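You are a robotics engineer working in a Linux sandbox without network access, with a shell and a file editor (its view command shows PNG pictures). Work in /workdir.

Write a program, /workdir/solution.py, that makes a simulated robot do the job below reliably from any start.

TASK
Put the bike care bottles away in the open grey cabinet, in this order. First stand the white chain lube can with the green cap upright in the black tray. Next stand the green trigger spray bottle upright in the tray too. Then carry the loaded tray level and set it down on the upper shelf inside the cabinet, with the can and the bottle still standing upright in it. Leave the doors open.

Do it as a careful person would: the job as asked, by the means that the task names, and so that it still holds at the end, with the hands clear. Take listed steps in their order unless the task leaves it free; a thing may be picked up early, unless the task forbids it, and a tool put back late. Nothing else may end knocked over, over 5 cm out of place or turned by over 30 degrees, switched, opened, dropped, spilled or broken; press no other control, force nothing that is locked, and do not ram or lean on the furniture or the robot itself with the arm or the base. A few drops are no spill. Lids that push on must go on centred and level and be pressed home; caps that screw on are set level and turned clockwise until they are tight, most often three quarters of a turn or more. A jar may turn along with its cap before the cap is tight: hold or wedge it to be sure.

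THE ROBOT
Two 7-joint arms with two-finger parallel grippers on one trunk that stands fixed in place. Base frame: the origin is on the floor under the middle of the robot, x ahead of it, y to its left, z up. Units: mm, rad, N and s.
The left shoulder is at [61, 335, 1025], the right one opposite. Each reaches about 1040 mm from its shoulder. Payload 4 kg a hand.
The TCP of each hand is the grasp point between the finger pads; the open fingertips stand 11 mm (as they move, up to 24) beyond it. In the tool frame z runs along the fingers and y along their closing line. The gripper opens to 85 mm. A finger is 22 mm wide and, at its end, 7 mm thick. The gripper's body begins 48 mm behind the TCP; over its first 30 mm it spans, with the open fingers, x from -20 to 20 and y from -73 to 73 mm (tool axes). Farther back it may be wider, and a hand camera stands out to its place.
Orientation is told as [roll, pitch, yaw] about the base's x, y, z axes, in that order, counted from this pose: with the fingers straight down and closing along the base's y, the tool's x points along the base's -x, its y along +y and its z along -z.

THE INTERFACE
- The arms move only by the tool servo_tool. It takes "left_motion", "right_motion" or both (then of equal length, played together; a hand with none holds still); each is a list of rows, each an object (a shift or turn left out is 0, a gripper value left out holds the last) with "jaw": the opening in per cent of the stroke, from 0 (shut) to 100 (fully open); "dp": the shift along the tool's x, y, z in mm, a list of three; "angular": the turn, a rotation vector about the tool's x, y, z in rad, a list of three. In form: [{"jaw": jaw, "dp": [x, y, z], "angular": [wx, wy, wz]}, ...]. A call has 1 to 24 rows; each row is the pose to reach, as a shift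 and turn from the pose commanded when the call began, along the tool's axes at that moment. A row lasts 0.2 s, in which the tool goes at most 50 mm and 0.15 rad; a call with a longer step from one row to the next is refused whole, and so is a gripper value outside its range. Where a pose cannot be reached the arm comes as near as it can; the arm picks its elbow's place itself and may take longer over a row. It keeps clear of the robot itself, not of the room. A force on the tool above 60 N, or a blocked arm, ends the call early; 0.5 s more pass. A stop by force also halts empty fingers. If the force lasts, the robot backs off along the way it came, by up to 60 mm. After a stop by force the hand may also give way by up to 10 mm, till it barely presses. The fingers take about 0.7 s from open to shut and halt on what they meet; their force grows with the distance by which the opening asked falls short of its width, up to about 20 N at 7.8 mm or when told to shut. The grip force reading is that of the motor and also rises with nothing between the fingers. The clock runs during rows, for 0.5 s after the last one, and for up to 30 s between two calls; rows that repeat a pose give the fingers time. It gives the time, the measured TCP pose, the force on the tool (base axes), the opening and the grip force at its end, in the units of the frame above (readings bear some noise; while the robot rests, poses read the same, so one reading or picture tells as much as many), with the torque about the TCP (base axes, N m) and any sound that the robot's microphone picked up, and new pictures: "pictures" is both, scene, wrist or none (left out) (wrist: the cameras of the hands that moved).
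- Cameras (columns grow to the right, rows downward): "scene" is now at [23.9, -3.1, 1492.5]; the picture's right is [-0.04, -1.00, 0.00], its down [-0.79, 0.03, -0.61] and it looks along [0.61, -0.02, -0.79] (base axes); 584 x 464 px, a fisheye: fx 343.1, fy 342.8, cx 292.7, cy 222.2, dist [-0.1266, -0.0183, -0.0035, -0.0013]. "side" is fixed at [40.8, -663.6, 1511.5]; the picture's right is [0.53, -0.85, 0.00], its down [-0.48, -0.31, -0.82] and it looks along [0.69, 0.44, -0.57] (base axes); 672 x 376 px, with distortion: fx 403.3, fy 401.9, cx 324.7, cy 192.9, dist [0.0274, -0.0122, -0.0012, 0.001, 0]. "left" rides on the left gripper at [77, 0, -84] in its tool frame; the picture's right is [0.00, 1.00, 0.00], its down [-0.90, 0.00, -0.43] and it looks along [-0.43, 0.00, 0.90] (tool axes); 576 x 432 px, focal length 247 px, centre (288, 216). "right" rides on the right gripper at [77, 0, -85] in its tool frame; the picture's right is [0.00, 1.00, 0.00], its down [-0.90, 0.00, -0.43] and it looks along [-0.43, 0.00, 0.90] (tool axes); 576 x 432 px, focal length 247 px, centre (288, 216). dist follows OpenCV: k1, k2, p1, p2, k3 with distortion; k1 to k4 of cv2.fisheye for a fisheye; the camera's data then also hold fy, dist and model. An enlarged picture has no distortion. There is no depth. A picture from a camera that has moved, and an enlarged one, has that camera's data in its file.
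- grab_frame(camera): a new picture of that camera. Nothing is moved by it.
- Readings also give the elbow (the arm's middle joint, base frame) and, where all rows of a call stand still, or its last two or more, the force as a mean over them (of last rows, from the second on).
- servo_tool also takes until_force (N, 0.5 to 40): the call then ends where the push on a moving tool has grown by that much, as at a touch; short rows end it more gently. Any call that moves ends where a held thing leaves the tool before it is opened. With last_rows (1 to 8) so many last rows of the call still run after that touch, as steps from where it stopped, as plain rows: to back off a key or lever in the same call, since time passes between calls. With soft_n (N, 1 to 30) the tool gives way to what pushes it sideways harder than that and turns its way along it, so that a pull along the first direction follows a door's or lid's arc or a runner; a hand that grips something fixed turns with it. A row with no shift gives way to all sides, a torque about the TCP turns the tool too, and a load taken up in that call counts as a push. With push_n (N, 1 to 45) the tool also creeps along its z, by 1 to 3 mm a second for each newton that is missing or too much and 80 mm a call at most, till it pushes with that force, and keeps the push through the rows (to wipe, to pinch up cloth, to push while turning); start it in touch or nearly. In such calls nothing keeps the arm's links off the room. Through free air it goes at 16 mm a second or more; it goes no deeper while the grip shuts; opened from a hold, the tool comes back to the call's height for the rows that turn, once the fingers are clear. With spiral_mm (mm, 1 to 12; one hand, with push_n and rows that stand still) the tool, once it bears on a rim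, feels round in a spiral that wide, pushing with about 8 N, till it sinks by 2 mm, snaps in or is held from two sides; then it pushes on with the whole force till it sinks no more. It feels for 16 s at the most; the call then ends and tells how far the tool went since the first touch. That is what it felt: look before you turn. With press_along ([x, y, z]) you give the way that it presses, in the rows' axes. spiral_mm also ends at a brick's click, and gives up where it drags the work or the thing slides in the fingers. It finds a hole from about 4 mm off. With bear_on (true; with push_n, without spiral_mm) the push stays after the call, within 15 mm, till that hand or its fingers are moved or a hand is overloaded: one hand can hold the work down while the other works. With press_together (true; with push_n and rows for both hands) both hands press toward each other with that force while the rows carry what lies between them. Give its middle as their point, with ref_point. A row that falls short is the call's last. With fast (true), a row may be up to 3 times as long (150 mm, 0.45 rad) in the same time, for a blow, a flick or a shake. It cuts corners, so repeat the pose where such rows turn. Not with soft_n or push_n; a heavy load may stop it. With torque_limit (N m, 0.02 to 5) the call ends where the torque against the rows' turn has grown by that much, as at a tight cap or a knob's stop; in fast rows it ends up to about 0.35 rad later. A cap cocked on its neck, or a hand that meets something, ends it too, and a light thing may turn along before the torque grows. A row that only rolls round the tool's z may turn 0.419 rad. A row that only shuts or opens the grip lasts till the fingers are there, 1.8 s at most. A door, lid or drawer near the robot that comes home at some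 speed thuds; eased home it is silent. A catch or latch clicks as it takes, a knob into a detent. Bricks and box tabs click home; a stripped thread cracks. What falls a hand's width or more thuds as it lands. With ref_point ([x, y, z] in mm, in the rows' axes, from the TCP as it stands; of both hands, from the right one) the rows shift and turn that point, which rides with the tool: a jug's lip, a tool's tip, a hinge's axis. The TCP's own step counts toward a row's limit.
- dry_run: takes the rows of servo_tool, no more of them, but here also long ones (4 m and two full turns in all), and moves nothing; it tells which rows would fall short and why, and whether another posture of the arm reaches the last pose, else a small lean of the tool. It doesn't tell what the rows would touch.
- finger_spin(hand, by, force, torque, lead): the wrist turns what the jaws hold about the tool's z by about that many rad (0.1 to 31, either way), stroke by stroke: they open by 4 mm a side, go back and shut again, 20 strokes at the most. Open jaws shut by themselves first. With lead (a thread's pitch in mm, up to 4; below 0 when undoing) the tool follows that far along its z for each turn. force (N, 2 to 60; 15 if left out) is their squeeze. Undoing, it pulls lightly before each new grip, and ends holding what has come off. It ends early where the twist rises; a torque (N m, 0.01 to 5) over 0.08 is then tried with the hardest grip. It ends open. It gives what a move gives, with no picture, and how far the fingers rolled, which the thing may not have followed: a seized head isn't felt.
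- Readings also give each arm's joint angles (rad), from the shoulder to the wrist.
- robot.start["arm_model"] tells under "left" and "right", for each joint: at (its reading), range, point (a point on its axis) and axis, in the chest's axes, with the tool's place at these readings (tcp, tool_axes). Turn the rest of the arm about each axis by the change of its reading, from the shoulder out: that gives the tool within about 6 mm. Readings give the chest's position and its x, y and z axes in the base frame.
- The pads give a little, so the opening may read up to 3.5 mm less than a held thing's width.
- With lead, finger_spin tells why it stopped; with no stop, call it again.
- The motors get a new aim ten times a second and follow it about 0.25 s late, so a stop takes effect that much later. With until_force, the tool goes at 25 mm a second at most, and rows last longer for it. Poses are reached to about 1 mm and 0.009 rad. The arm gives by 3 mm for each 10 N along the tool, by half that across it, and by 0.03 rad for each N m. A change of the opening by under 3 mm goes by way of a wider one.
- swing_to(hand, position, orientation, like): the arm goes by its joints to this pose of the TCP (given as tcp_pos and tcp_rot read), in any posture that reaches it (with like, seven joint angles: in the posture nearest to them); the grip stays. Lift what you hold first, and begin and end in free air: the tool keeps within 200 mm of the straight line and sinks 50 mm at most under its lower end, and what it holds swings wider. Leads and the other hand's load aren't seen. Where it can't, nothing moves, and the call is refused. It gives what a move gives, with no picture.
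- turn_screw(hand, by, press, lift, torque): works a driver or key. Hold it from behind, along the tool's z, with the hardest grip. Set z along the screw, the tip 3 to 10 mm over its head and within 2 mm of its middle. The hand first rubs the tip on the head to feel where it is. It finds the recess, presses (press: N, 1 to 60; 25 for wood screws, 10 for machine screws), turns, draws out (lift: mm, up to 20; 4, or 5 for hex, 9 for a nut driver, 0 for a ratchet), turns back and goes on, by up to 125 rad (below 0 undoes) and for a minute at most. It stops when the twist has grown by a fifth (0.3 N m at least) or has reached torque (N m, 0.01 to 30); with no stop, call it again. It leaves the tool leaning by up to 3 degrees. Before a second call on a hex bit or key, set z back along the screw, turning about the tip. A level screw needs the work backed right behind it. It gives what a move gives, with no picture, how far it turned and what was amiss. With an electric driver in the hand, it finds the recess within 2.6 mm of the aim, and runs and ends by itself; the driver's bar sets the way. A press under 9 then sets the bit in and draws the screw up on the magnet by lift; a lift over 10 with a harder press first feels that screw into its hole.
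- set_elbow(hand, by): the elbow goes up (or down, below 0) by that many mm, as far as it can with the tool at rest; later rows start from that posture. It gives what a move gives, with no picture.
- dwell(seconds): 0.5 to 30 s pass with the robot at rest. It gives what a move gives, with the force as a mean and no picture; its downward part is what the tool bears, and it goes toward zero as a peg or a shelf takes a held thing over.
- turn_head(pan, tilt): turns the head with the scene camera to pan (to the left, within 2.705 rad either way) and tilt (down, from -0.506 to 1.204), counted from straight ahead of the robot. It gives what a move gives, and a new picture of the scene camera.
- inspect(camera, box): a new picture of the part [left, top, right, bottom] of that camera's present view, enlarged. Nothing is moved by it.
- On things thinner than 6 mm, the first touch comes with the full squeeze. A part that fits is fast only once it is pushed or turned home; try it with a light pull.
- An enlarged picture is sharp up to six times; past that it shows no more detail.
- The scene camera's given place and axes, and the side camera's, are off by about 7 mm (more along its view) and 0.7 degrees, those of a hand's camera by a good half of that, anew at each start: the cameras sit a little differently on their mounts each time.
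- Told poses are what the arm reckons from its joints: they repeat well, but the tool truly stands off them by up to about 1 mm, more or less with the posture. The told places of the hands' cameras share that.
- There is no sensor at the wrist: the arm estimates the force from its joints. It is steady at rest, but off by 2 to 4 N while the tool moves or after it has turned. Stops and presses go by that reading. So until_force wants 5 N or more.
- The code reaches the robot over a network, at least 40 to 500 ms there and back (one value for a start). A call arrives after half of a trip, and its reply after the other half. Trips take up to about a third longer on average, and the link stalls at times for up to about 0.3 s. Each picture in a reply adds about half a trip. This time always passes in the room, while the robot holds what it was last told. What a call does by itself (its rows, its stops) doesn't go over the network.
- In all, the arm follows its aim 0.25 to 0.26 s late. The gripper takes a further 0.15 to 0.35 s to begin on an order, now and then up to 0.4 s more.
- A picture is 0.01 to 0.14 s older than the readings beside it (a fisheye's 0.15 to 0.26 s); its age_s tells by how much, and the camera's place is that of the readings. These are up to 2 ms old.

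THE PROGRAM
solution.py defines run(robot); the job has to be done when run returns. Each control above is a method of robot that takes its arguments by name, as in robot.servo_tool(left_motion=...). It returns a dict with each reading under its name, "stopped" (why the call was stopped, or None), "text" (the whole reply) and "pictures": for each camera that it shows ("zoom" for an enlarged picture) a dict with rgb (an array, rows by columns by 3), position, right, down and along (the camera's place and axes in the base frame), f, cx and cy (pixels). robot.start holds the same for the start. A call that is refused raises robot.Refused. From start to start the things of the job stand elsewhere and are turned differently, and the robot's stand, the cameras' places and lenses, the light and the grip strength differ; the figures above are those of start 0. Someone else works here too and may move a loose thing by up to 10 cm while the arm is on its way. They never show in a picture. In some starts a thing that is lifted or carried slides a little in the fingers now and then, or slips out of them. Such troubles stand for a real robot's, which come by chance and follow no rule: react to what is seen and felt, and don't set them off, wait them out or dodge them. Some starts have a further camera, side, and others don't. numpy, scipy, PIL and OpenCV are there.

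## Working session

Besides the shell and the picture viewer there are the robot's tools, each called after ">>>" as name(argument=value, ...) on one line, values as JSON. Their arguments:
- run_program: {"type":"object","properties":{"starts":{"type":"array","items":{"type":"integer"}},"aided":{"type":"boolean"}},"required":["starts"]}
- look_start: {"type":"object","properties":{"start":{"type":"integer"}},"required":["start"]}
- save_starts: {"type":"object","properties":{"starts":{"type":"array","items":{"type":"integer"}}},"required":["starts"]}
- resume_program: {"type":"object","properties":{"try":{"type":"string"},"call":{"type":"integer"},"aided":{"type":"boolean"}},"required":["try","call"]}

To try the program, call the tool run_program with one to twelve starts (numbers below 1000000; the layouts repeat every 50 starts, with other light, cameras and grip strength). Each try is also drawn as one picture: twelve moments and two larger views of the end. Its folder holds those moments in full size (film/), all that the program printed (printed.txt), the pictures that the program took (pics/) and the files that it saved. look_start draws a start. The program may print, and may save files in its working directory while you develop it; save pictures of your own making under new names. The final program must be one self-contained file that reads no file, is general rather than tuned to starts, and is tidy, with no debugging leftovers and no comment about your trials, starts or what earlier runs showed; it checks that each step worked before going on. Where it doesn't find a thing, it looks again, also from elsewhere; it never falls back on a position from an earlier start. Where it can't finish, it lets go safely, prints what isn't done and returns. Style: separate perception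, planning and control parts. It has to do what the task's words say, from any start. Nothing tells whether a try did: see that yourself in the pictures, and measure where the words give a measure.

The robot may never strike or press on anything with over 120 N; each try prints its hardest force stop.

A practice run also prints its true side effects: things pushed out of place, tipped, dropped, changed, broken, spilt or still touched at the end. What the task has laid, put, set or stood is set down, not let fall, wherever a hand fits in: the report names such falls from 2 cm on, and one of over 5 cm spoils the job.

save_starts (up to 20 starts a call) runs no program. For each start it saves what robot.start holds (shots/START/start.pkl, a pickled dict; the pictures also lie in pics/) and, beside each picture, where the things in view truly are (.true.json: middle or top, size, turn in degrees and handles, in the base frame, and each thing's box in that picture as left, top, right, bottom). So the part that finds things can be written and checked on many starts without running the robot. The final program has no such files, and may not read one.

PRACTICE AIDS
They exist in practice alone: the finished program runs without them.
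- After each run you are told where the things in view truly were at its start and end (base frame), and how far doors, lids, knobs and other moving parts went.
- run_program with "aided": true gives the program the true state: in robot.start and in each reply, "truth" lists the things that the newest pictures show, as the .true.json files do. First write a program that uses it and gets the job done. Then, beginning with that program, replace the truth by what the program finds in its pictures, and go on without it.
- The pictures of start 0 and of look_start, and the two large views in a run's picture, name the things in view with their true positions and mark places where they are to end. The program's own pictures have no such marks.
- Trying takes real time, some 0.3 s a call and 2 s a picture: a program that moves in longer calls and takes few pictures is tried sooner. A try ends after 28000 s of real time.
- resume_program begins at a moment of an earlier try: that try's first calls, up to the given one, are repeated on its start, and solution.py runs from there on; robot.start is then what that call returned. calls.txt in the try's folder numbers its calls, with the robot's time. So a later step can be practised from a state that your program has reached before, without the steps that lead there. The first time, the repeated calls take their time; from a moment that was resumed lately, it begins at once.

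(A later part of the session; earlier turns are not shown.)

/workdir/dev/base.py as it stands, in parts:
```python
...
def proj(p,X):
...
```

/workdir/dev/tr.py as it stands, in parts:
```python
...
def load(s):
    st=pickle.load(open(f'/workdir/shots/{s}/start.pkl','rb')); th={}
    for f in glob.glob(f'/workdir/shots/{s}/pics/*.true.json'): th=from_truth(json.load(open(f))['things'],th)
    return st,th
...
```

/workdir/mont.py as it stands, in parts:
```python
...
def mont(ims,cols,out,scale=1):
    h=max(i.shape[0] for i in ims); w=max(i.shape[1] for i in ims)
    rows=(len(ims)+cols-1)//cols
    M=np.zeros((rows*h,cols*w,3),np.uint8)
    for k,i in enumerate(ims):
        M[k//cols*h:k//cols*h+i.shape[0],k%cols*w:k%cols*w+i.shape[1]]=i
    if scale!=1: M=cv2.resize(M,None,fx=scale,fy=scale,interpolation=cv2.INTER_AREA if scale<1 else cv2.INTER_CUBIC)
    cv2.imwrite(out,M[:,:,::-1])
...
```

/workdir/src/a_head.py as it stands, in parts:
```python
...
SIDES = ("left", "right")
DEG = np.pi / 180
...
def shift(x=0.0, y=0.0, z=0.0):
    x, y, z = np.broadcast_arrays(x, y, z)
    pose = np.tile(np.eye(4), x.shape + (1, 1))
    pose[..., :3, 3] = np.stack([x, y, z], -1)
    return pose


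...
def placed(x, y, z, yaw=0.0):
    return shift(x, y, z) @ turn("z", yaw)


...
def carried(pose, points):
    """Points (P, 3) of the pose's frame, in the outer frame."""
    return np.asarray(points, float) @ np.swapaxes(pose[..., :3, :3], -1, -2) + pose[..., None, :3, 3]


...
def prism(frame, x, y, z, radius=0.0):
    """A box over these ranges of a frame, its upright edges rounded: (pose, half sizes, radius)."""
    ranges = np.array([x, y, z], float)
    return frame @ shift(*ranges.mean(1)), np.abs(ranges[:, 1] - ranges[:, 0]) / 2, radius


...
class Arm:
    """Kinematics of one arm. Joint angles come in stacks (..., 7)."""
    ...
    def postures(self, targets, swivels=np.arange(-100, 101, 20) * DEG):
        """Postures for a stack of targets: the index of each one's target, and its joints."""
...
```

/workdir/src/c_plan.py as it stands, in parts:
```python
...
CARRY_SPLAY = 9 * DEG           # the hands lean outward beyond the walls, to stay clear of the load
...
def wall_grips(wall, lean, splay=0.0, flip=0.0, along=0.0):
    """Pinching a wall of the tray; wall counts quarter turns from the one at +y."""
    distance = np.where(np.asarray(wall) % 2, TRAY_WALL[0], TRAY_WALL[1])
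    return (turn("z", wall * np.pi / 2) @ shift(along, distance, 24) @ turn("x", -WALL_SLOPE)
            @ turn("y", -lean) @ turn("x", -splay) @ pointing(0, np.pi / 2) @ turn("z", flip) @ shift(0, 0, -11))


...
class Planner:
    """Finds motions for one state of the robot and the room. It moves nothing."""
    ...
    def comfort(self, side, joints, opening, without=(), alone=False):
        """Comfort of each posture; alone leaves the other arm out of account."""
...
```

```bash
cd /workdir; cat src/c_plan.py
```

```text
# ======================================================================================
# Planning
# ======================================================================================
# Every candidate motion gets a comfort: 1 where all clearances and joint limits have the room
# that is wished for, 0 where one of them has none.

LINK_ROOM, HAND_ROOM, JOINT_ROOM = 36.0, 16.0, 0.3
GOOD, FAIR = 0.85, 0.35
TRAY_OPENING, WALL_THICK = 26.0, 8.0
CARRY_SPLAY = 9 * DEG           # the hands lean outward beyond the walls, to stay clear of the load
CARRY_LIFT = 20.0

Grips = namedtuple("Grips", "tools costs opening width standoff")   # tools: in the thing's frame
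Pick = namedtuple("Pick", "side joints grip grips")                 # joints: at the standoff
Route = namedtuple("Route", "poses comfort")                        # poses of the carried thing
Carry = namedtuple("Carry", "picks route")


def can_grips():
    """Round the can's body, below its cap."""
    azimuth, dip = grid(np.arange(0, 360, 15) * DEG, np.array([15, 26]) * DEG)
    tools = turn("z", azimuth) @ shift(-4, 0, 96) @ pointing(0, dip)
    return Grips(tools, 0 * dip, 85.0, 66.0, 95.0)


def head_grips():
    """On the flat sides of the bottle's head, from behind or from above the nozzle."""
    behind, ahead = np.arange(10, 91, 10) * DEG, np.arange(50, 91, 10) * DEG
    tools = np.concatenate([pointing(0, behind), pointing(np.pi, ahead)])
    tools = shift(3, 0, 207) @ tools @ shift(0, 0, -4)
    return Grips(tools, np.zeros(len(tools)), 64.0, 23.0, 95.0)


def shoulder_grips():
    """Across the bottle's shoulder, up to well off its long axis."""
    end, offset, dip = grid([0, np.pi], np.arange(-45, 46, 15) * DEG, np.array([12, 22]) * DEG)
    tools = turn("z", end + offset) @ shift(-5, 0, 92) @ pointing(0, dip)
    return Grips(tools, 0.3 * np.abs(offset), 85.0, 58.0, 105.0)


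def wall_grips(wall, lean, splay=0.0, flip=0.0, along=0.0):
    """Pinching a wall of the tray; wall counts quarter turns from the one at +y."""
    distance = np.where(np.asarray(wall) % 2, TRAY_WALL[0], TRAY_WALL[1])
    return (turn("z", wall * np.pi / 2) @ shift(along, distance, 24) @ turn("x", -WALL_SLOPE)
            @ turn("y", -lean) @ turn("x", -splay) @ pointing(0, np.pi / 2) @ turn("z", flip) @ shift(0, 0, -11))


def rim_grips():
    """One hand on any wall of the empty tray."""
    wall, lean, flip = grid(range(4), np.arange(-50, 51, 12.5) * DEG, [0, np.pi])
    return Grips(wall_grips(wall, lean, flip=flip), 0.05 * (wall % 2 == 0), 34.0, WALL_THICK, 75.0)


def carry_grips(side, balance):
    """One hand on each short wall, at the load's centre of mass, leaning toward -x."""
    lean = np.arange(30, 56, 5) * DEG
    if side == "left":
        tools = wall_grips(0, lean, CARRY_SPLAY, 0.0, balance)
    else:
        tools = wall_grips(2, -lean, CARRY_SPLAY, np.pi, -balance)
    return Grips(tools, 0.1 * np.abs(lean - 40 * DEG), TRAY_OPENING, WALL_THICK, 65.0)


def backed(tool, distance):
    return tool @ shift(0, 0, -distance)


def raised(pose, height):
    return shift(0, 0, height) @ pose


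def sampled(poses, step=30.0, angle=0.1):
    """Closely spaced poses along the straight ways through a list of poses or stacks of them."""
    poses = np.broadcast_arrays(*poses)
    pieces = [poses[0][None]]
    for a, b in zip(poses, poses[1:]):
        distance, spin = gap(a, b)
        count = int(np.ceil(max(distance.max() / step, spin.max() / angle, 1)))
        pieces.append(between(a, b, np.arange(1, count + 1) / count))
    return np.concatenate(pieces)


def prism_distance(points, prisms):
    """The distance of each point (..., 3) from the nearest prism."""
    flat = points.reshape(-1, 3).T.astype(np.float32)
    nearest = np.full(flat.shape[1], np.inf, np.float32)
    for pose, half, radius in prisms:
        local = inverse(pose).astype(np.float32)
        over = np.abs(local[:3, :3] @ flat + local[:3, 3:]) - np.float32(half - [radius, radius, 0])[:, None]
        x, y, z = np.maximum(over, 0) ** 2
        nearest = np.minimum(nearest, np.maximum(np.sqrt(x + y) - np.float32(radius), 0) ** 2 + z)
    return np.sqrt(nearest).reshape(points.shape[:-1])


def ball_distance(points, centres, radii):
    """The distance of each point (..., P, 3) from the nearest of the balls (..., B, 3)."""
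    nearest = np.full(points.shape[:-1], np.inf)
    for i, radius in enumerate(radii):
        offset = points - centres[..., i, None, :]
        nearest = np.minimum(nearest, np.sqrt(np.einsum("...i,...i", offset, offset)) - radius)
    return nearest


def best_first(scores, count):
    return np.argsort(-scores, kind="stable")[:count]


class Planner:
    """Finds motions for one state of the robot and the room. It moves nothing."""

    def __init__(self, arms, joints, openings, things, clutter):
        self.arms, self.joints, self.openings = arms, joints, openings
        self.things, self.clutter = things, clutter
        self.cabinet = things["cabinet"]
        base = np.eye(4)
        self.fixed = furniture_prisms(self.cabinet) + list(clutter) + [
            prism(base, (-95, 171), (-465, 465), (712, 741)),           # the robot's plate,
            prism(base, (-110, 110), (-110, 110), (0, 712), 110),       # its column,
            prism(base, (-85, -25), (-30, 30), (741, 1400), 30),        # its neck
            prism(base, (-140, 75), (-110, 110), (1400, 1580), 90)]     # and its head
        self.posts = {side: prism(shift(*arm.shoulder[:2]), (-52, 52), (-52, 52), (741, 1075), 52)
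                      for side, arm in arms.items()}

    def imagining(self, **things):
        """A planner for the same robot with some things standing elsewhere."""
        return Planner(self.arms, self.joints, self.openings, {**self.things, **things}, self.clutter)

    # ---- judging postures and paths

    def loose_prisms(self, without=()):
        return [p for name in WEIGHT if name in self.things and name not in without
                for p in thing_prisms(name, self.things[name])]

    def comfort(self, side, joints, opening, without=(), alone=False):
        """Comfort of each posture; alone leaves the other arm out of account."""
        arm, other = self.arms[side], SIDES[side == "left"]
        centres, radii = arm.balls(joints, opening)
        room = prism_distance(centres, self.fixed + self.loose_prisms(without) + [self.posts[other]])
        outer = centres[..., UPPER_ARM_BALLS + 4:, :]
        room[..., UPPER_ARM_BALLS + 4:] = np.minimum(room[..., UPPER_ARM_BALLS + 4:], np.minimum(
            prism_distance(outer, [self.posts[side]]), ball_distance(outer, centres[..., :4:2, :], radii[:4:2])))
        if not alone:
            far_centres, far_radii = self.arms[other].balls(self.joints[other], self.openings[other])
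            room = np.minimum(room, ball_distance(centres, far_centres[::2], far_radii[::2] + 12))
        wished = np.where(np.arange(len(radii)) < len(LINK_BALLS) - 2, LINK_ROOM, HAND_ROOM)
        ratios = (room - radii) / wished
        ratios[..., len(LINK_BALLS):len(LINK_BALLS) + 2] += 0.6         # fingertips work close to things
        return np.minimum(np.minimum(ratios.min(-1), arm.slack(joints) / JOINT_ROOM), 1.0)

    def reach_comfort(self, side, tools):
        """A quick upper bound on the comfort at tool poses, from where the wrist has to be."""
        arm = self.arms[side]
        wrist = arm.wrist_reach(tools)
        reach = length(wrist)
        room = prism_distance(wrist + arm.shoulder, self.fixed) - 52
        return np.minimum(np.minimum((reach - 243) / 50, (731 - reach) / 18), np.minimum(room / LINK_ROOM, 1.0))

    def load_comfort(self, name, poses, prisms):
        balls = thing_balls(name)
        room = prism_distance(carried(poses, balls[:, :3]), prisms) - balls[:, 3]
        return np.minimum(room.min(-1) / HAND_ROOM, 1.0)

    def trace(self, side, joints, tools):
        """The postures that servoing through the tool poses (T, N) leads to, and which ones get through."""
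        path, through = [], np.ones(len(joints), bool)
        for tool in tools:
            following, met = self.arms[side].track(joints, tool, 2)
            through &= met & (np.abs(following - joints).max(-1) < 0.4)
            path.append(joints := following)
        return np.array(path), through

    def follow(self, side, joints, tools, opening, without=(), alone=False):
        """The joint paths along tool poses (T, N), and the least comfort on each."""
        path, through = self.trace(side, joints, tools)
        comfort = np.full(len(joints), -1.0)
        if through.any():
            comfort[through] = self.comfort(side, path[:, through], opening, without, alone).min(0)
        return path, comfort

    def effort(self, side, joints):
        """A small cost for postures far from the present one and for low elbows."""
        elbow = self.arms[side].forward(joints)[1][..., 3, 2]
        return 0.012 * np.abs(joints - self.joints[side]).sum(-1) + 0.0004 * np.maximum(1250 - elbow, 0)

    # ---- moving an empty hand

    def transit(self, side, goal, opening):
        """Postures to swing through on the way to a goal posture, or None."""
        arm, start = self.arms[side], self.joints[side]
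        ends = self.comfort(side, np.array([start, goal]), opening)
        rng = np.random.default_rng(0)
        for stops, spread, count in ((0, 0.0, 1), (1, 0.3, 120), (1, 0.7, 200), (2, 0.5, 300), (2, 0.9, 400)):
            corners = np.linspace(start, goal, stops + 2)[:, None] + np.zeros((count, 7))
            corners[1:-1] += rng.normal(0, spread, (stops, count, 7))
            corners[1:-1] = np.clip(corners[1:-1], arm.low + 0.35, arm.high - 0.35)
            travel = length(np.diff(corners, axis=0)).sum(0)
            corners = corners[:, np.argsort(travel)]
            for steps in (6, 40):
                path = np.concatenate([np.linspace(a, b, steps) for a, b in zip(corners, corners[1:])])
                from_ends = np.stack([length(path - start), length(path - goal)], -1)
                needed = np.minimum((ends - 0.05 + 1.5 * from_ends).min(-1), 0.98)
                clear = (self.comfort(side, path, opening) >= needed).all(0)
                corners = corners[:, clear][:, :24]
                if not clear.any():
                    break
            else:
                return list(corners[1:, 0])
        return None

    def way_to_any(self, side, tools, opening, costs=0.0):
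        """The transit to the best of several tool poses, or None."""
        index, joints = self.arms[side].postures(tools)
        comfort = self.comfort(side, joints, opening)
        score = comfort - self.effort(side, joints) - np.broadcast_to(costs, len(tools))[index]
        ways = (self.transit(side, joints[i], opening) for i in best_first(score, 4) if comfort[i] > FAIR)
        return next(filter(None, ways), None)

    # ---- picking a thing up and putting it down

    def approaches(self, side, name, grips, without=(), alone=False):
        """All ways into the grips: (grip's index, joints at the standoff, joints in the grip, comfort)."""
        tools = self.things[name] @ grips.tools
        usable = np.flatnonzero(self.reach_comfort(side, tools) > FAIR)
        index, ready = self.arms[side].postures(backed(tools[usable], grips.standoff))
        comfort = self.comfort(side, ready, grips.opening, without, alone)
        index, ready, comfort = usable[index][comfort > FAIR], ready[comfort > FAIR], comfort[comfort > FAIR]
        if not len(index):
            return index, ready, ready, comfort
        way_in = sampled([backed(tools[index], grips.standoff), tools[index]])
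        path, on_way = self.follow(side, ready, way_in, grips.opening, (name, *without), alone)
        comfort = np.minimum(comfort, on_way)
        return tuple(a[comfort > FAIR] for a in (index, ready, path[-1], comfort))

    def hover_poses(self, name, start, goals, lift, detour):
        """The thing's poses from start to goals; detour is (sideways, up) at the middle of the way."""
        first, last = raised(start, lift), raised(goals, lift)
        before = last
        if name == "bottle" and "can" in self.things:       # it comes in from behind the can
            away = (origin(goals) - origin(self.things["can"])) * [1, 1, 0]
            before = from_parts(origin(last) + unit(away) * np.clip(110 - length(away), 0, 30)[:, None],
                                last[..., :3, :3])
        sideways = np.cross(unit(origin(before) - origin(first)), [0, 0, 1]) * detour[0]
        middle = shift(*np.moveaxis(sideways + [0, 0, detour[1]], -1, 0)) @ between(first, before, [0.2, 0.8])
        return np.broadcast_arrays(start, first, *middle, before, last, goals)

    def routes(self, side, name, joints, holds, grips, goals, lift, detour):
        """Comfort of carrying the thing from each hold to the goal beside it, and of letting go there."""
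        poses = self.hover_poses(name, self.things[name], goals, lift, detour)
        comfort = self.reach_comfort(side, np.array(poses) @ holds).min(0)
        around = self.loose_prisms([name]) + self.fixed[2:5]
        comfort = np.minimum(comfort, self.load_comfort(name, sampled(poses[1:-2], 20, 0.3), around).min(0) + 0.2)
        live = np.flatnonzero(comfort > FAIR)
        if len(live):
            tools = sampled([pose[live] @ holds[live] for pose in poses])
            path, on_way = self.follow(side, joints[live], tools, grips.width, [name])
            way_out = sampled([tools[-1], backed(tools[-1], grips.standoff)])
            _, leaving = self.follow(side, path[-1], way_out, grips.opening, [name])
            comfort[live] = np.minimum(comfort[live], np.minimum(on_way, leaving))
        return np.array(poses), comfort

    def best_route(self, side, name, joints, holds, grips, goals, costs, lift):
        """The best of the paired holds and goals: (its index, its route, its score), or None."""
        best = None
        costs = costs + 0.04 * gap(self.things[name], goals)[1]
        for detour in ((0, 0), (70, 0), (-70, 0), (140, 0), (-140, 0), (220, 0), (-220, 0)):
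            poses, comfort = self.routes(side, name, joints, holds, grips, goals, lift, detour)
            score = np.where(comfort > FAIR, comfort - costs - abs(detour[0]) / 2000, -np.inf)
            i = score.argmax()
            if comfort[i] > FAIR and (best is None or score[i] > best[2]):
                best = i, Route(list(poses[:, i]), comfort[i]), score[i]
            if best and best[1].comfort > GOOD:
                break
        return best

    def transfer(self, name, grips, goals, lift, goal_costs=0.0):
        """The best pick from which the thing can be put at one of the goals: (pick, route), or None."""
        options = []
        for side in SIDES:
            index, ready, holding, comfort = self.approaches(side, name, grips)
            costs = grips.costs[index] + self.effort(side, ready) + 1 - comfort
            pick, goal = grid(np.arange(len(index)), np.arange(len(goals)))
            costs = costs[pick] + np.broadcast_to(goal_costs, len(goals))[goal]
            bound = self.reach_comfort(side, raised(goals[goal], lift) @ grips.tools[index[pick]])
            spin = gap(self.things[name], goals)[1][goal]
            variety = 0.15 * np.random.default_rng(0).random(len(pick))
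            keep = best_first(bound - costs - 0.04 * spin - variety, 260)
            keep = keep[bound[keep] > FAIR]
            pick, goal = pick[keep], goal[keep]
            found = len(keep) and self.best_route(side, name, holding[pick], grips.tools[index[pick]], grips,
                                                  goals[goal], costs[keep], lift)
            if found:
                i, route, score = pick[found[0]], found[1], found[2]
                options.append((score, Pick(side, ready[i], grips.tools[index[i]], grips),
                                route._replace(comfort=min(route.comfort, comfort[i]))))
        return max(options, key=lambda option: option[0])[1:] if options else None

    def onward(self, pick, name, goals, lift):
        """The route for a thing that is already in the hand, or None."""
        count = len(goals)
        found = self.best_route(pick.side, name, np.tile(self.joints[pick.side], (count, 1)),
                                np.tile(pick.grip, (count, 1, 1)), pick.grips, goals, np.zeros(count), lift)
        return found and found[1]

    # ---- carrying the tray in both hands

    def shelf_spots(self):
        """Tray poses at the front of the shelf, and how comfortably each one fits."""
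        inset, y, yaw = grid([12, 24], np.arange(-220, 221, 20), np.array([-20, -10, 0, 10, 20]) * DEG)
        x = SHELF_FRONT + inset + self.tray_extent(yaw)
        spots = self.cabinet @ placed(x, y, SHELF_Z, yaw)
        room = self.load_comfort("tray", spots, self.clutter + self.fixed[5:]) if len(spots) else 1.0
        return spots, room - 0.25 * np.abs(yaw) - 0.15 * (inset < 20)

    @staticmethod
    def tray_extent(yaw):
        """How far the turned tray reaches along x."""
        return TRAY_HALF[0] * np.cos(yaw) + TRAY_HALF[1] * np.abs(np.sin(yaw))

    def tray_ways(self, grips):
        """Likely ways for the tray from the top to the shelf, the most promising first."""
        spots, fit = self.shelf_spots()
        margin, y, yaw = grid([24, 40], np.arange(-200, 261, 20), np.arange(-45, 46, 15) * DEG)
        shafts = self.cabinet @ placed(-margin - self.tray_extent(yaw), y, 0, yaw)
        heights = np.linspace(TOP_Z + CARRY_LIFT, SHELF_Z + 130, 8)
        descent = raised(shafts, heights[:, None])
        ease = np.minimum(self.load_comfort("tray", descent, self.fixed).min(0), self.reach_bound(descent, grips))
        ease -= 0.1 * np.abs(yaw) + 0.1 * (margin < 30)
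        fit = np.minimum(fit, self.reach_bound(raised(spots, CARRY_LIFT)[None], grips))
        shaft, spot = grid(best_first(ease, 24), best_first(fit, 24))
        sideways = np.abs(origin(inverse(self.cabinet) @ spots)[spot, 1] - y[shaft])
        score = ease[shaft] + fit[spot] - sideways / 2500 - 0.1 * np.abs(yaw_of(inverse(shafts[shaft]) @ spots[spot]))
        score += 0.03 * np.random.default_rng(0).random(len(score))
        for i in best_first(np.where(np.minimum(ease[shaft], fit[spot]) > 0.1, score, -np.inf), 200):
            if min(ease[shaft[i]], fit[spot[i]]) > 0.1:
                goal = spots[spot[i]]
                entry = self.cabinet @ shift(-origin(inverse(self.cabinet) @ goal)[0] - 40) @ inverse(self.cabinet) @ goal
                yield [descent[0, shaft[i]], descent[-1, shaft[i]], raised(entry, CARRY_LIFT + 8),
                       raised(goal, CARRY_LIFT), goal]

    def reach_bound(self, trays, grips):
        """The quick bound on comfort for both hands along tray poses (T, N), each with its best grip."""
        return np.min([self.reach_comfort(side, trays[:, :, None] @ grips[side].tools).min(0).max(-1)
                       for side in SIDES], 0)

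    def carry(self, grips, ways, attempts=12):
        """Both hands' picks and the tray's route along the best of the ways, or None."""
        start, load = self.things["tray"], ("can", "bottle")
        entries = {side: self.approaches(side, "tray", grips[side], load, alone=True) for side in SIDES}
        if not all(len(entry[0]) for entry in entries.values()):
            return None
        best = None
        for way in itertools.islice(ways, attempts):
            poses = [start, raised(start, CARRY_LIFT), *way]
            found = self.paired(poses, grips, entries)
            if found and (best is None or found.route.comfort > best.route.comfort):
                best = found
            if best and best.route.comfort > GOOD:
                break
        return best

    def paired(self, poses, grips, entries):
        """The pair of picks that takes the tray through the poses most comfortably, or None."""
        trays, tracks = sampled(poses), {}
        for side in SIDES:
            index, ready, holding, comfort = entries[side]
            tools = trays[:, None] @ grips[side].tools[index]
            tools = np.concatenate([tools, sampled([tools[-1], backed(tools[-1], grips[side].standoff)])[1:]])
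            path, on_way = self.follow(side, holding, tools, grips[side].opening, WEIGHT, alone=True)
            comfort = np.minimum(comfort, on_way)
            score = comfort - grips[side].costs[index] - 0.5 * self.effort(side, ready)
            keep = [i for i in best_first(score, 8) if comfort[i] > FAIR]
            if not keep:
                return None
            tracks[side] = keep, comfort[keep], score[keep], self.arms[side].balls(path[:, keep], grips[side].opening)
        (_, left_comfort, left_score, (left, radii)), (_, right_comfort, right_score, (right, _)) = tracks.values()
        left, right = np.broadcast_arrays(left[:, :, None], right[:, None])
        apart = np.minimum((ball_distance(left, right, radii) - radii).min((0, -1)) / LINK_ROOM, 1.0)
        comfort = np.minimum(np.minimum.outer(left_comfort, right_comfort), apart)
        pair = np.unravel_index((comfort + 0.5 * np.add.outer(left_score, right_score)).argmax(), comfort.shape)
        if comfort[pair] <= FAIR:
            return None
        picks = {}
        for side, k in zip(SIDES, pair):
            i = tracks[side][0][k]
            picks[side] = Pick(side, entries[side][1][i], grips[side].tools[entries[side][0][i]], grips[side])
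        return Carry(picks, Route(poses, comfort[pair]))
```

```bash
cd /workdir; cat dev/base.py dev/tr.py; cat /tmp/m.py; cat summ.py mont.py
```

```text
import numpy as np, cv2, pickle, time
from scipy.spatial.transform import Rotation as Rot
np.set_printoptions(precision=3,suppress=True,linewidth=200)
R0=np.diag([-1.,1.,-1.])
def rpy2R(r): return Rot.from_euler('xyz',r).as_matrix()@R0
def R2rpy(R): return Rot.from_matrix(R@R0).as_euler('xyz')
def rv(v): return Rot.from_rotvec(v).as_matrix()
def Rx(a): return rv([a,0,0])
def Ry(a): return rv([0,a,0])
def Rz(a): return rv([0,0,a])
def lg(R): return Rot.from_matrix(R).as_rotvec()
class Arm:
    def __init__(s,start,side):
        m=start['arm_model'][side]; C=np.array(start['chest axes']).T; c=np.array(start['chest position'])
        s.at=np.array(m['at']); s.rng=np.array(m['range'])
        s.P=np.array(m['point'])@C.T+c; s.A=np.array(m['axis'])@C.T; s.A/=np.linalg.norm(s.A,axis=1)[:,None]
        s.p=C@np.array(m['tcp'])+c; s.R=Rot.from_matrix(C@np.array(m['tool_axes']).T).as_matrix()
        s.K=[np.array([[0,-a[2],a[1]],[a[2],0,-a[0]],[-a[1],a[0],0]]) for a in s.A]; s.K2=[k@k for k in s.K]
    def fk(s,q):
        R=np.eye(3); t=np.zeros(3); P=np.empty((7,3)); A=np.empty((7,3))
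        for i in range(7):
            P[i]=R@s.P[i]+t; A[i]=R@s.A[i]; d=q[i]-s.at[i]
            R=R@(np.eye(3)+np.sin(d)*s.K[i]+(1-np.cos(d))*s.K2[i]); t=P[i]-R@s.P[i]
        return R@s.p+t,R@s.R,P,A
    def ik(s,p,R,q,it=60):
        q=np.array(q,float)
        for _ in range(it):
            pp,RR,P,A=s.fk(q); e=np.r_[(p-pp)/300,lg(R@RR.T)]
            n=np.linalg.norm(e)
            if n<1e-3: return q
            if n>0.3: e*=0.3/n
            J=np.vstack([np.cross(A,pp-P).T/300,A.T])
            q=np.clip(q+J.T@np.linalg.solve(J@J.T+1e-3*np.eye(6),e),s.rng[:,0],s.rng[:,1])
        return None
class B:
    def __init__(s,robot):
        s.r=robot; s.s=robot.start; s.pics=[]; s.arm={h:Arm(robot.start,h) for h in('left','right')} if 'arm_model' in robot.start else None
    def up(s,r):
        s.s=r
        if r.get('stopped'): print('STOPPED',r['stopped'])
        return r
    def pose(s,h): return np.array(s.s[h+'_tcp_pos']),rpy2R(s.s[h+'_tcp_rot'])
    def q(s,h): return np.array(s.s[h+'_joint angles'])
    def go(s,step=40,ang=0.12,jaw=None,opts={},**tg):
        st={h:s.pose(h) for h in tg}
        n=max(1,max(int(np.ceil(max(np.linalg.norm(np.array(tg[h][0])-st[h][0])/step,np.linalg.norm(lg(st[h][1].T@tg[h][1]))/ang))) for h in tg))
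        for k0 in range(0,n,24):
            kw={}
            for h in tg:
                p0,Rr=s.pose(h); rows=[]
                for k in range(k0+1,min(n,k0+24)+1):
                    p=st[h][0]+(np.array(tg[h][0])-st[h][0])*k/n; R=st[h][1]@rv(lg(st[h][1].T@tg[h][1])*k/n)
                    row={'dp':(Rr.T@(p-p0)).tolist(),'angular':lg(Rr.T@R).tolist()}
                    if jaw is not None: row['jaw']=jaw
                    rows.append(row)
                kw[h+'_motion']=rows
            r=s.up(s.r.servo_tool(**kw,**opts))
            if r.get('stopped'): break
        for h in tg:
            e=np.linalg.norm(s.pose(h)[0]-tg[h][0])
            print(h,'at',s.pose(h)[0],'err %.1f'%e,'q',s.q(h),'el',s.s[h+'_elbow'],'F',s.s[h+'_contact_force'],'T',s.s[h+'_torque'],'w',s.s[h+'_grip_width'],s.s[h+'_finger_force'],'t',s.s['t'])
        return r
    def jaw(s,**j):
        r=s.up(s.r.servo_tool(**{h+'_motion':[{'jaw':v}] for h,v in j.items()}))
        for h in j: print(h,'jaw',r[h+'_grip_width'],r[h+'_finger_force'],'F',r[h+'_contact_force'])
        return r
    def weigh(s,tag=''):
        r=s.up(s.r.dwell(seconds=1.0))
        for h in('left','right'): print(tag,h,r[h+'_tcp_pos'],r[h+'_tcp_rot'],'F',r[h+'_contact_force'],'T',r[h+'_torque'],'w',r[h+'_grip_width'],r[h+'_finger_force'])
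    def pic(s,cam,box=None):
        r=s.r.grab_frame(camera=cam) if box is None else s.r.inspect(camera=cam,box=box)
        p=r['pictures'][cam if box is None else 'zoom']; p['truth']=r.get('truth'); s.pics.append(p)
        pickle.dump(s.pics,open('pics.pkl','wb'))
        return p
def rays(p,uv):
    uv=np.array(uv,float).reshape(-1,1,2); K=np.array([[p['f'],0,p['cx']],[0,p.get('fy',p['f']),p['cy']],[0,0,1]])
    if p.get('model')=='fisheye': n=cv2.fisheye.undistortPoints(uv,K,np.array(p['dist']))
    else: n=cv2.undistortPoints(uv,K,np.array(p.get('dist',[0,0,0,0,0]),float))
    n=n.reshape(-1,2); d=n[:,:1]*p['right']+n[:,1:]*p['down']+p['along']
    return d/np.linalg.norm(d,axis=1)[:,None]
def onz(p,uv,z):
    d=rays(p,uv); o=np.array(p['position']); return o+d*((z-o[2])/d[:,2])[:,None]
def onx(p,uv,x,i=0):
    d=rays(p,uv); o=np.array(p['position']); return o+d*((x-o[i])/d[:,i])[:,None]
def proj(p,X):
    X=np.array(X,float).reshape(-1,3)-p['position']; c=X@np.array([p['right'],p['down'],p['along']]).T
    if p.get('model')=='fisheye':
        r=np.hypot(c[:,0],c[:,1])+1e-9; t=np.arctan2(r,c[:,2]); k=p['dist']; td=t*(1+k[0]*t**2+k[1]*t**4+k[2]*t**6+k[3]*t**8); n=c[:,:2]*(td/r)[:,None]
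    else:
        n=c[:,:2]/c[:,2:]
        if 'dist' in p and p['dist'] is not None:
            k=p['dist']; r2=(n**2).sum(1); x,y=n.T; g=1+k[0]*r2+k[1]*r2**2+k[4]*r2**3
            n=np.c_[x*g+2*k[2]*x*y+k[3]*(r2+2*x*x),y*g+k[2]*(r2+2*y*y)+2*k[3]*x*y]
    return n*[p['f'],p.get('fy',p['f'])]+[p['cx'],p['cy']]
def tool(az,el):
    z=np.array([np.cos(el)*np.cos(az),np.cos(el)*np.sin(az),-np.sin(el)]); x=np.array([np.sin(el)*np.cos(az),np.sin(el)*np.sin(az),np.cos(el)])
    return np.c_[x,np.cross(z,x),z]
def bestq(a,p,R,near=None,n=40):
    rng=np.random.default_rng(0); best=None
    for i in range(n):
        q=a.ik(np.array(p,float),R,rng.uniform(a.rng[:,0],a.rng[:,1])*0.7)
        if q is None: continue
        P=a.fk(q)[2]; m=np.minimum(q-a.rng[:,0],a.rng[:,1]-q).min()
        sc=min(m,0.4)*3+min(P[3,2],1300)/500-(0.15*np.abs(q-near).sum() if near is not None else 0)
        if best is None or sc>best[0]: best=(sc,q)
    return best[1]
def swing(b,h,p,R,q=None):
    if q is None: q=bestq(b.arm[h],p,R,b.q(h))
    r=b.up(b.r.swing_to(hand=h,position=list(map(float,p)),orientation=R2rpy(R).tolist(),like=list(map(float,q))))
    print('swing',h,b.pose(h)[0],b.q(h),'want',q,'t',r['t'])
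def zoom(b,cam,X,half):
    p=b.r.grab_frame(camera=cam)['pictures'][cam] if cam!='scene' else b.scene
    u,v=proj(p,X)[0]
    return b.pic(cam,[int(u-half),int(v-half),int(u+half),int(v+half)])
import pickle,time,sys,json,glob
np.set_printoptions(precision=2,suppress=True,linewidth=200)
def from_truth(tl,things=None):
    things=dict(things or {})
    for t in tl:
        n=t['name']
        if n=='top garage cabinet shelf': things['cabinet']=placed(*t['top'][:2],0,(t['yaw']+90)*DEG)@shift(-239)
        elif 'foot_top_z' not in t: continue
        elif n=='chain lube can': things['can']=placed(*t['centre'][:2],t['foot_top_z'][0],0)
        elif n=='gear tray': things['tray']=placed(*t['centre'][:2],t['foot_top_z'][0],t['yaw']*DEG)
        elif n=='bike cleaner bottle': things['bottle']=placed(*t['centre'][:2],t['foot_top_z'][0],t['yaw']*DEG+np.pi)@shift(-8.5)
    return things
def load(s):
    st=pickle.load(open(f'/workdir/shots/{s}/start.pkl','rb')); th={}
    for f in glob.glob(f'/workdir/shots/{s}/pics/*.true.json'): th=from_truth(json.load(open(f))['things'],th)
    return st,th
def desc(T,C=np.eye(4)):
    T=inverse(C)@T; return '(%.1f %.1f %.1f %.1f)'%(*origin(T),yaw_of(T)/DEG)
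for f in ('src/a_head.py','src/c_plan.py','dev/tr.py'): exec(open(f).read())
for s in (0,16,15):
    st,th=load(s); arms={h:Arm(st,h) for h in SIDES}; C=th['cabinet']
    clutter=[prism(C@shift(277,-100),(-50,50),(-50,50),(482,530),50),prism(C@shift(322,130),(-58,58),(-58,58),(482,600),58)]
    P=Planner(arms,{h:np.array(st[h+'_joint angles']) for h in SIDES},{h:85. for h in SIDES},th,clutter)
    g={h:carry_grips(h,6.) for h in SIDES}
    t=time.time(); ways=list(P.tray_ways(g)); print('ways',len(ways),time.time()-t)
    for w in ways[:4]: print([desc(x,C) for x in w])
    L=C@placed(120,60,900,0)
    t=time.time(); c=P.imagining(tray=L).carry(g,iter(ways)); print(time.time()-t)
    if c:
        print(c.route.comfort,[desc(x,C) for x in c.route.poses])
        for h in SIDES: print(c.picks[h].joints,c.picks[h].grip[:3,2],origin(c.picks[h].grip))
import json,pickle,glob,os,numpy as np
def truth(s):
    th={}
    for f in glob.glob(f'shots/{s}/pics/*.true.json'):
        for t in json.load(open(f))['things']:
            th[t['name']+('_top' if 'top' in t else '')]=t
    return th
if __name__=='__main__':
  names=set()
  for s in sorted(int(x) for x in os.listdir('shots')):
    th=truth(s); names|=set(th)
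    st=pickle.load(open(f'shots/{s}/start.pkl','rb'))
    sh=th['top garage cabinet shelf_top']; a=np.radians(sh['yaw']+90); R=np.array([[np.cos(a),np.sin(a)],[-np.sin(a),np.cos(a)]])
    def loc(n):
        if n not in th: return 'none'
        t=th[n]; p=R@(np.array(t['centre'][:2])-sh['top'][:2])+[777,0]
        return '(%4d %4d %4d)'%(p[0],p[1],(t['yaw']-np.degrees(a)+180)%360-180)
    print('%2d'%s,sh['top'],sh['yaw'],'side' in st['pictures'],'can',loc('chain lube can'),'tray',loc('gear tray'),'bot',loc('bike cleaner bottle'),np.round(st['left_joint angles'],1),np.round(st['right_joint angles'],1))
  print(names)
import sys,pickle,numpy as np,cv2
def mont(ims,cols,out,scale=1):
    h=max(i.shape[0] for i in ims); w=max(i.shape[1] for i in ims)
    rows=(len(ims)+cols-1)//cols
    M=np.zeros((rows*h,cols*w,3),np.uint8)
    for k,i in enumerate(ims):
        M[k//cols*h:k//cols*h+i.shape[0],k%cols*w:k%cols*w+i.shape[1]]=i
    if scale!=1: M=cv2.resize(M,None,fx=scale,fy=scale,interpolation=cv2.INTER_AREA if scale<1 else cv2.INTER_CUBIC)
    cv2.imwrite(out,M[:,:,::-1])
if __name__=='__main__':
    cam=sys.argv[1]; ims=[]
    for s in sys.argv[3:]:
        st=pickle.load(open(f'shots/{s}/start.pkl','rb'))
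        im=st['pictures'][cam]['rgb'].copy()
        cv2.putText(im,s,(5,25),0,0.9,(255,255,0),2)
        ims.append(im)
    mont(ims,3,sys.argv[2])
```

View /workdir/start0/pics/000_scene.png

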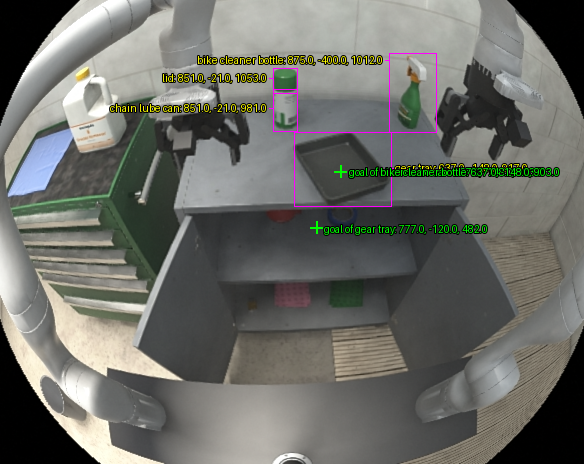

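View /workdir/start0/pics/000_side.png

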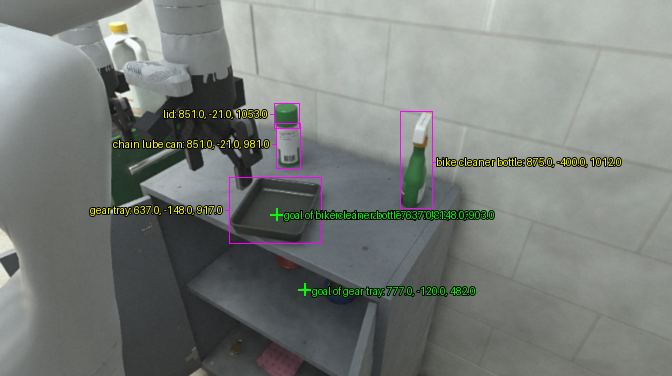

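```bash
cd /workdir; ls v runs/007_start22 runs/007_start22/*/ | head -80; cat dev/e3.py; cat shots/0/pics/*scene*.true.json | head -c 3500
```

```text
runs/007_start22:
calls.txt
film
film.png
pics
pics.pkl
printed.txt
solution.py

runs/007_start22/film/:
00_0s.png
01_3s.png
02_3s.png
03_12s.png
04_18s.png
05_26s.png
06_26s.png
07_32s.png
08_34s.png
09_36s.png
10_36s.png
11_37s.png

runs/007_start22/pics/:
000_left.json
000_left.png
000_right.json
000_right.png
000_scene.json
000_scene.png
000_side.json
000_side.png
002_scene.json
002_scene.png
006_right.json
006_right.png
007_zoom.json
007_zoom.png
013_right.json
013_right.png
015_right.json
015_right.png
019_scene.json
019_scene.png
020_scene.json
020_scene.png
021_left.json
021_left.png

v:
a.png
b.png
c.png
def run(robot):
    b=B(robot)
    b.go(left=([350,520,1200],R0))
    b.scene=robot.turn_head(pan=-0.15,tilt=0.8)['pictures']['scene']
    bc=np.array([844,-325,1012.]); az=np.radians(5)
    R=tool(az,-0.44); cam=bc-np.array([np.cos(az),np.sin(az),0])*300
    R=tool(az,-0.2); cam[2]+=40
    swing(b,'right',[560,-330,1150],tool(0,0.7))
    R=tool(az,0.0); cam[2]=1100
    b.go(right=(cam-R@[77,0,-85],R))
    zoom(b,'right',bc,105)
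    R=tool(0,0.1)
    b.go(right=([470,-200,1000],R))
    R=tool(0.3,0.5)
    b.go(right=([470,-100,900],R))
    b.go(right=([520,-100,720],tool(0.3,0.3)))
    b.pic('right')
    b.go(right=([520,-100,680],tool(0.0,-0.1)))
    b.pic('right')
    b.go(right=([470,-100,900],R))
    b.go(right=([470,-500,1150],tool(0,0.7)))
    for pan in (0.7,-0.9):
        b.pics.append(robot.turn_head(pan=pan,tilt=0.7)['pictures']['scene'])
    b.pic('left')
{"time_s": 0.0, "things": [{"name": "chain lube can", "centre": [851.0, -21.0, 981.0], "size": [66.0, 66.0, 162.0], "yaw": -170.0, "tilt": 0, "foot_top_z": [900.0, 1061.0], "box": [273, 89, 297, 131]}, {"name": "gear tray", "top": [637.0, -148.0, 903.0], "size": [146.0, 176.0], "yaw": 110.0}, {"name": "bike cleaner bottle", "centre": [875.0, -400.0, 1012.0], "size": [99.0, 52.0, 225.0], "yaw": -172.0, "tilt": 0, "foot_top_z": [900.0, 1125.0], "box": [389, 53, 436, 132]}, {"name": "gear tray", "centre": [637.0, -148.0, 917.0], "size": [170.0, 200.0, 34.0], "yaw": 110.0, "tilt": 0, "foot_top_z": [900.0, 934.0], "box": [294, 132, 391, 206]}, {"name": "top garage cabinet shelf", "top": [777.0, -120.0, 482.0], "size": [690.0, 406.0], "yaw": -90.0}, {"name": "lid", "centre": [851.0, -21.0, 1053.0], "size": [66.0, 66.0, 46.0], "yaw": -170.0, "tilt": 0, "foot_top_z": [1030.0, 1076.0], "box": [273, 68, 297, 93]}]}
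```

```bash
cd /workdir; cat > /tmp/m2.py <<'EOF'
for f in ('src/a_head.py','src/c_plan.py','dev/tr.py'): exec(open(f).read())
s=int(sys.argv[1])
st,th=load(s); arms={h:Arm(st,h) for h in SIDES}; C=th['cabinet']
clutter=[prism(C@shift(277,-100),(-50,50),(-50,50),(482,530),50),prism(C@shift(322,130),(-58,58),(-58,58),(482,600),58)]
th={'cabinet':C}
P=Planner(arms,{h:np.array(st[h+'_joint angles']) for h in SIDES},{h:85. for h in SIDES},th,clutter)
def G(side,lean,splay=CARRY_SPLAY):
    return wall_grips(0, lean, splay, 0.0, 6) if side=='left' else wall_grips(2,-lean,splay,np.pi,-6)
leans=np.arange(10,61,5)*DEG
def table(T):
    out=[]
    for side in SIDES:
        tools=T@G(side,leans)
        idx,j=arms[side].postures(tools,np.arange(-120,121,10)*DEG)
        c=P.comfort(side,j,26.,alone=True) if len(j) else np.zeros(0)
        out.append(' '.join('%4.1f'%max(c[idx==i].max(),-.9) if (idx==i).any() else '  - ' for i in range(len(leans))))
    return ' | '.join(out)
print(' '*22,' '.join('%4d'%round(l/DEG) for l in leans))
for y in (60,120):
  for z in (920,850,780,710,640):
    print('shaft %4d %4d       '%(y,z),table(C@placed(-105,y,z,0)))
for y in (-120,-60,0,60,100):
    print('shelf %4d            '%y,table(C@placed(125,y,490,0)))
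for y in (0,60,120,180):
    print('top %4d              '%y,table(C@placed(110,y,900,0)))
EOF
python3 /tmp/m2.py 0; python3 /tmp/m2.py 16
```

```text
                         10   15   20   25   30   35   40   45   50   55   60
shaft   60  920         1.0  1.0  1.0  1.0  1.0  1.0  0.8  0.6  0.5  0.3  0.2 |  1.0  1.0  1.0  1.0  0.7  0.4  0.2   -    -    -    - 
shaft   60  850         1.0  1.0  1.0  1.0  0.9  0.7  0.5  0.4  0.3  0.2  0.1 |  1.0  1.0  0.8  0.6  0.3   -    -    -    -    -    - 
shaft   60  780         1.0  1.0  1.0  0.9  0.7  0.6  0.4  0.3  0.2  0.2  0.2 |  1.0  0.9  0.6  0.3   -    -    -    -    -    -    - 
shaft   60  710         1.0  1.0  1.0  0.9  0.7  0.6  0.5  0.4  0.4  0.4  0.5 |  1.0  0.8  0.5  0.3   -    -    -    -    -    -    - 
shaft   60  640         1.0  1.0  1.0  1.0  0.9  0.8  0.7  0.7  0.7  0.8  0.4 |  1.0  0.9  0.6  0.4  0.2  0.1   -    -    -   0.0  0.2
shaft  120  920         1.0  1.0  1.0  1.0  0.9  0.7  0.4  0.2   -    -    -  |  1.0  1.0  1.0  1.0  0.9  0.7  0.4  0.2   -    -    - 
shaft  120  850         1.0  1.0  1.0  0.8  0.6  0.3  0.1   -    -    -    -  |  1.0  1.0  1.0  0.8  0.6  0.3  0.1   -    -    -    - 
shaft  120  780         1.0  1.0  0.8  0.6  0.4  0.1   -    -    -    -    -  |  1.0  1.0  0.8  0.6  0.4  0.1   -    -    -    -    - 
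shaft  120  710         1.0  1.0  0.8  0.5  0.3  0.2   -    -    -    -    -  |  1.0  1.0  0.8  0.5  0.3  0.2   -    -    -    -    - 
shaft  120  640         1.0  1.0  0.8  0.6  0.5  0.4  0.3  0.3  0.3  0.4  0.4 |  1.0  1.0  0.9  0.7  0.5  0.4  0.3  0.3  0.3  0.4  0.4
shelf -120              0.4  0.6  0.8  1.0  1.0  1.0  1.0  1.0  1.0  1.0  1.0 | -0.3 -0.3 -0.3 -0.7 -0.5 -0.3 -0.1  0.1  0.4  0.6  0.8
shelf  -60              0.4  0.5  0.8  1.0  1.0  1.0  1.0  1.0  1.0  1.0  1.0 |  0.4  0.5  0.7  0.9  1.0  1.0  1.0  1.0  1.0  1.0  1.0
shelf    0              0.4  0.6  0.8  1.0  1.0  1.0  1.0  1.0  1.0  1.0  1.0 |  0.4  0.5  0.7  0.9  1.0  1.0  1.0  1.0  1.0  1.0  1.0
shelf   60              0.4  0.5  0.7  1.0  1.0  1.0  1.0  1.0  1.0  1.0  1.0 |  0.4  0.5  0.7  1.0  1.0  1.0  1.0  1.0  1.0  1.0  1.0
shelf  100              0.2  0.2  0.1 -0.1 -0.0  0.2  0.4  0.7  0.9  1.0  1.0 |  0.4  0.5  0.7  1.0  1.0  1.0  1.0  1.0  1.0  1.0  1.0
top    0                0.9  0.9  0.9  0.9  0.9  0.9  1.0  1.0  1.0  0.9  0.8 |  0.9  0.9  0.9  0.9  0.9  0.9  1.0  1.0  1.0  0.9  0.8
top   60                0.9  0.9  0.9  0.9  0.9  0.9  1.0  1.0  1.0  0.9  0.8 |  0.9  0.9  0.9  0.9  0.9  0.9  1.0  1.0  1.0  0.9  0.8
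top  120                0.9  0.9  0.9  0.9  0.9  0.9  1.0  1.0  1.0  0.9  0.8 |  0.9  0.9  0.9  0.9  0.9  0.9  1.0  1.0  1.0  0.9  0.8
top  180                0.9  0.9  0.9  0.9  0.9  0.9  1.0  1.0  1.0  0.9  0.8 |  0.9  0.9  0.9  0.9  0.9  0.9  1.0  1.0  1.0  0.9  0.8
                         10   15   20   25   30   35   40   45   50   55   60
shaft   60  920         1.0  1.0  1.0  1.0  1.0  1.0  1.0  1.0  0.9  0.8  0.7 |  1.0  1.0  1.0  0.9  0.6  0.3   -    -    -    -    - 
shaft   60  850         1.0  1.0  1.0  1.0  1.0  1.0  1.0  0.8  0.7  0.7  0.6 |  1.0  1.0  0.7  0.5  0.2   -    -    -    -    -    - 
shaft   60  780         1.0  1.0  1.0  1.0  1.0  1.0  0.9  0.8  0.7  0.7  0.7 |  1.0  0.8  0.5  0.2   -    -    -    -    -    -    - 
shaft   60  710         1.0  1.0  1.0  1.0  1.0  1.0  0.9  0.9  0.8  0.9  0.9 |  1.0  0.7  0.4  0.1   -    -    -    -    -    -    - 
shaft   60  640         1.0  1.0  1.0  1.0  1.0  1.0  1.0  1.0  1.0  1.0  0.4 |  1.0  0.8  0.5  0.3  0.1   -    -    -    -    -    - 
shaft  120  920         1.0  1.0  1.0  1.0  1.0  1.0  0.8  0.6  0.4  0.3  0.1 |  1.0  1.0  1.0  1.0  0.7  0.5  0.2   -    -    -    - 
shaft  120  850         1.0  1.0  1.0  1.0  0.9  0.7  0.5  0.3  0.2   -    -  |  1.0  1.0  0.9  0.6  0.3   -    -    -    -    -    - 
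shaft  120  780         1.0  1.0  1.0  0.9  0.7  0.5  0.3  0.2  0.2  0.1  0.1 |  1.0  0.9  0.6  0.4  0.1   -    -    -    -    -    - 
shaft  120  710         1.0  1.0  1.0  0.8  0.7  0.5  0.4  0.3  0.3  0.3  0.4 |  1.0  0.8  0.5  0.3   -    -    -    -    -    -    - 
shaft  120  640         1.0  1.0  1.0  0.9  0.8  0.7  0.6  0.6  0.7  0.7  0.4 |  1.0  0.9  0.6  0.4  0.3  0.1   -    -    -   0.1  0.2
shelf -120               -   0.5  0.8  1.0  1.0  1.0  1.0  1.0  1.0  1.0  1.0 | -0.3 -0.3 -0.3 -0.7 -0.5 -0.3 -0.1  0.1  0.4  0.6  0.8
shelf  -60              0.4  0.5  0.8  1.0  1.0  1.0  1.0  1.0  1.0  1.0  1.0 |  0.4  0.4  0.7  0.9  1.0  1.0  1.0  1.0  1.0  1.0  1.0
shelf    0              0.4  0.5  0.8  1.0  1.0  1.0  1.0  1.0  1.0  1.0  1.0 |  0.4  0.5  0.7  0.9  1.0  1.0  1.0  1.0  1.0  1.0  1.0
shelf   60              0.4  0.6  0.8  1.0  1.0  1.0  1.0  1.0  1.0  1.0  1.0 |  0.4  0.5  0.7  0.9  1.0  1.0  1.0  1.0  1.0  1.0  1.0
shelf  100              0.2  0.2  0.1 -0.1 -0.0  0.2  0.5  0.7  0.9  1.0  1.0 |  0.4  0.5  0.7  1.0  1.0  1.0  1.0  1.0  1.0  1.0  1.0
top    0                0.9  0.9  0.9  0.9  0.9  0.9  1.0  1.0  1.0  0.9  0.8 |  0.9  0.9  0.9  0.9  0.9  0.9  1.0  1.0  1.0  0.9  0.8
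top   60                0.9  0.9  0.9  0.9  0.9  0.9  1.0  1.0  1.0  0.9  0.8 |  0.9  0.9  0.9  0.9  0.9  0.9  1.0  1.0  1.0  0.9  0.8
top  120                0.9  0.9  0.9  0.9  0.9  0.9  1.0  1.0  1.0  0.9  0.8 |  0.9  0.9  0.9  0.9  0.9  0.9  1.0  1.0  1.0  0.9  0.8
top  180                0.9  0.9  0.9  0.9  0.9  0.9  1.0  1.0  1.0  0.9  0.8 |  0.9  0.9  0.9  0.9  0.9  0.9  1.0  1.0  1.0  0.9  0.8
```

```bash
cd /workdir; cat > /tmp/cl.py <<'EOF'
for f in ('src/a_head.py','dev/tr.py'): exec(open(f).read())
import importlib.util
ns={}; exec(open('dev/base.py').read(),ns); proj=ns['proj']
from mont import mont
ims=[]
for s in range(50):
    st,th=load(s); C=th['cabinet']; p=st['pictures']['scene']
    xs=np.arange(400,0,-2.5); ys=np.arange(360,-360,-2.5)
    X,Y=np.meshgrid(xs,ys,indexing='ij')
    uv=proj(p,carried(C,np.c_[X.ravel(),Y.ravel(),np.full(X.size,482.)])).astype(np.float32)
    im=cv2.remap(p['rgb'],uv[:,0].reshape(X.shape),uv[:,1].reshape(X.shape),cv2.INTER_LINEAR)
    im=np.clip(im*1.7,0,255).astype(np.uint8)
    for x in (208,238): im[int((400-x)/2.5),::3]=(255,255,0)
    im[::3,144]=(255,255,0)
    cv2.putText(im,str(s),(3,150),0,0.6,(255,255,0),2); ims.append(im[:])
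mont(ims,6,'v/a.png')
EOF
PYTHONPATH=. python3 /tmp/cl.py
```

```text
Traceback (most recent call last):
  File "/tmp/cl.py", line 1, in <module>
    for f in ('src/a_head.py','dev/tr.py'): exec(open(f).read())
                                            ~~~~^^^^^^^^^^^^^^^^
  File "<string>", line 12, in <module>
ModuleNotFoundError: No module named 'cv2'
```

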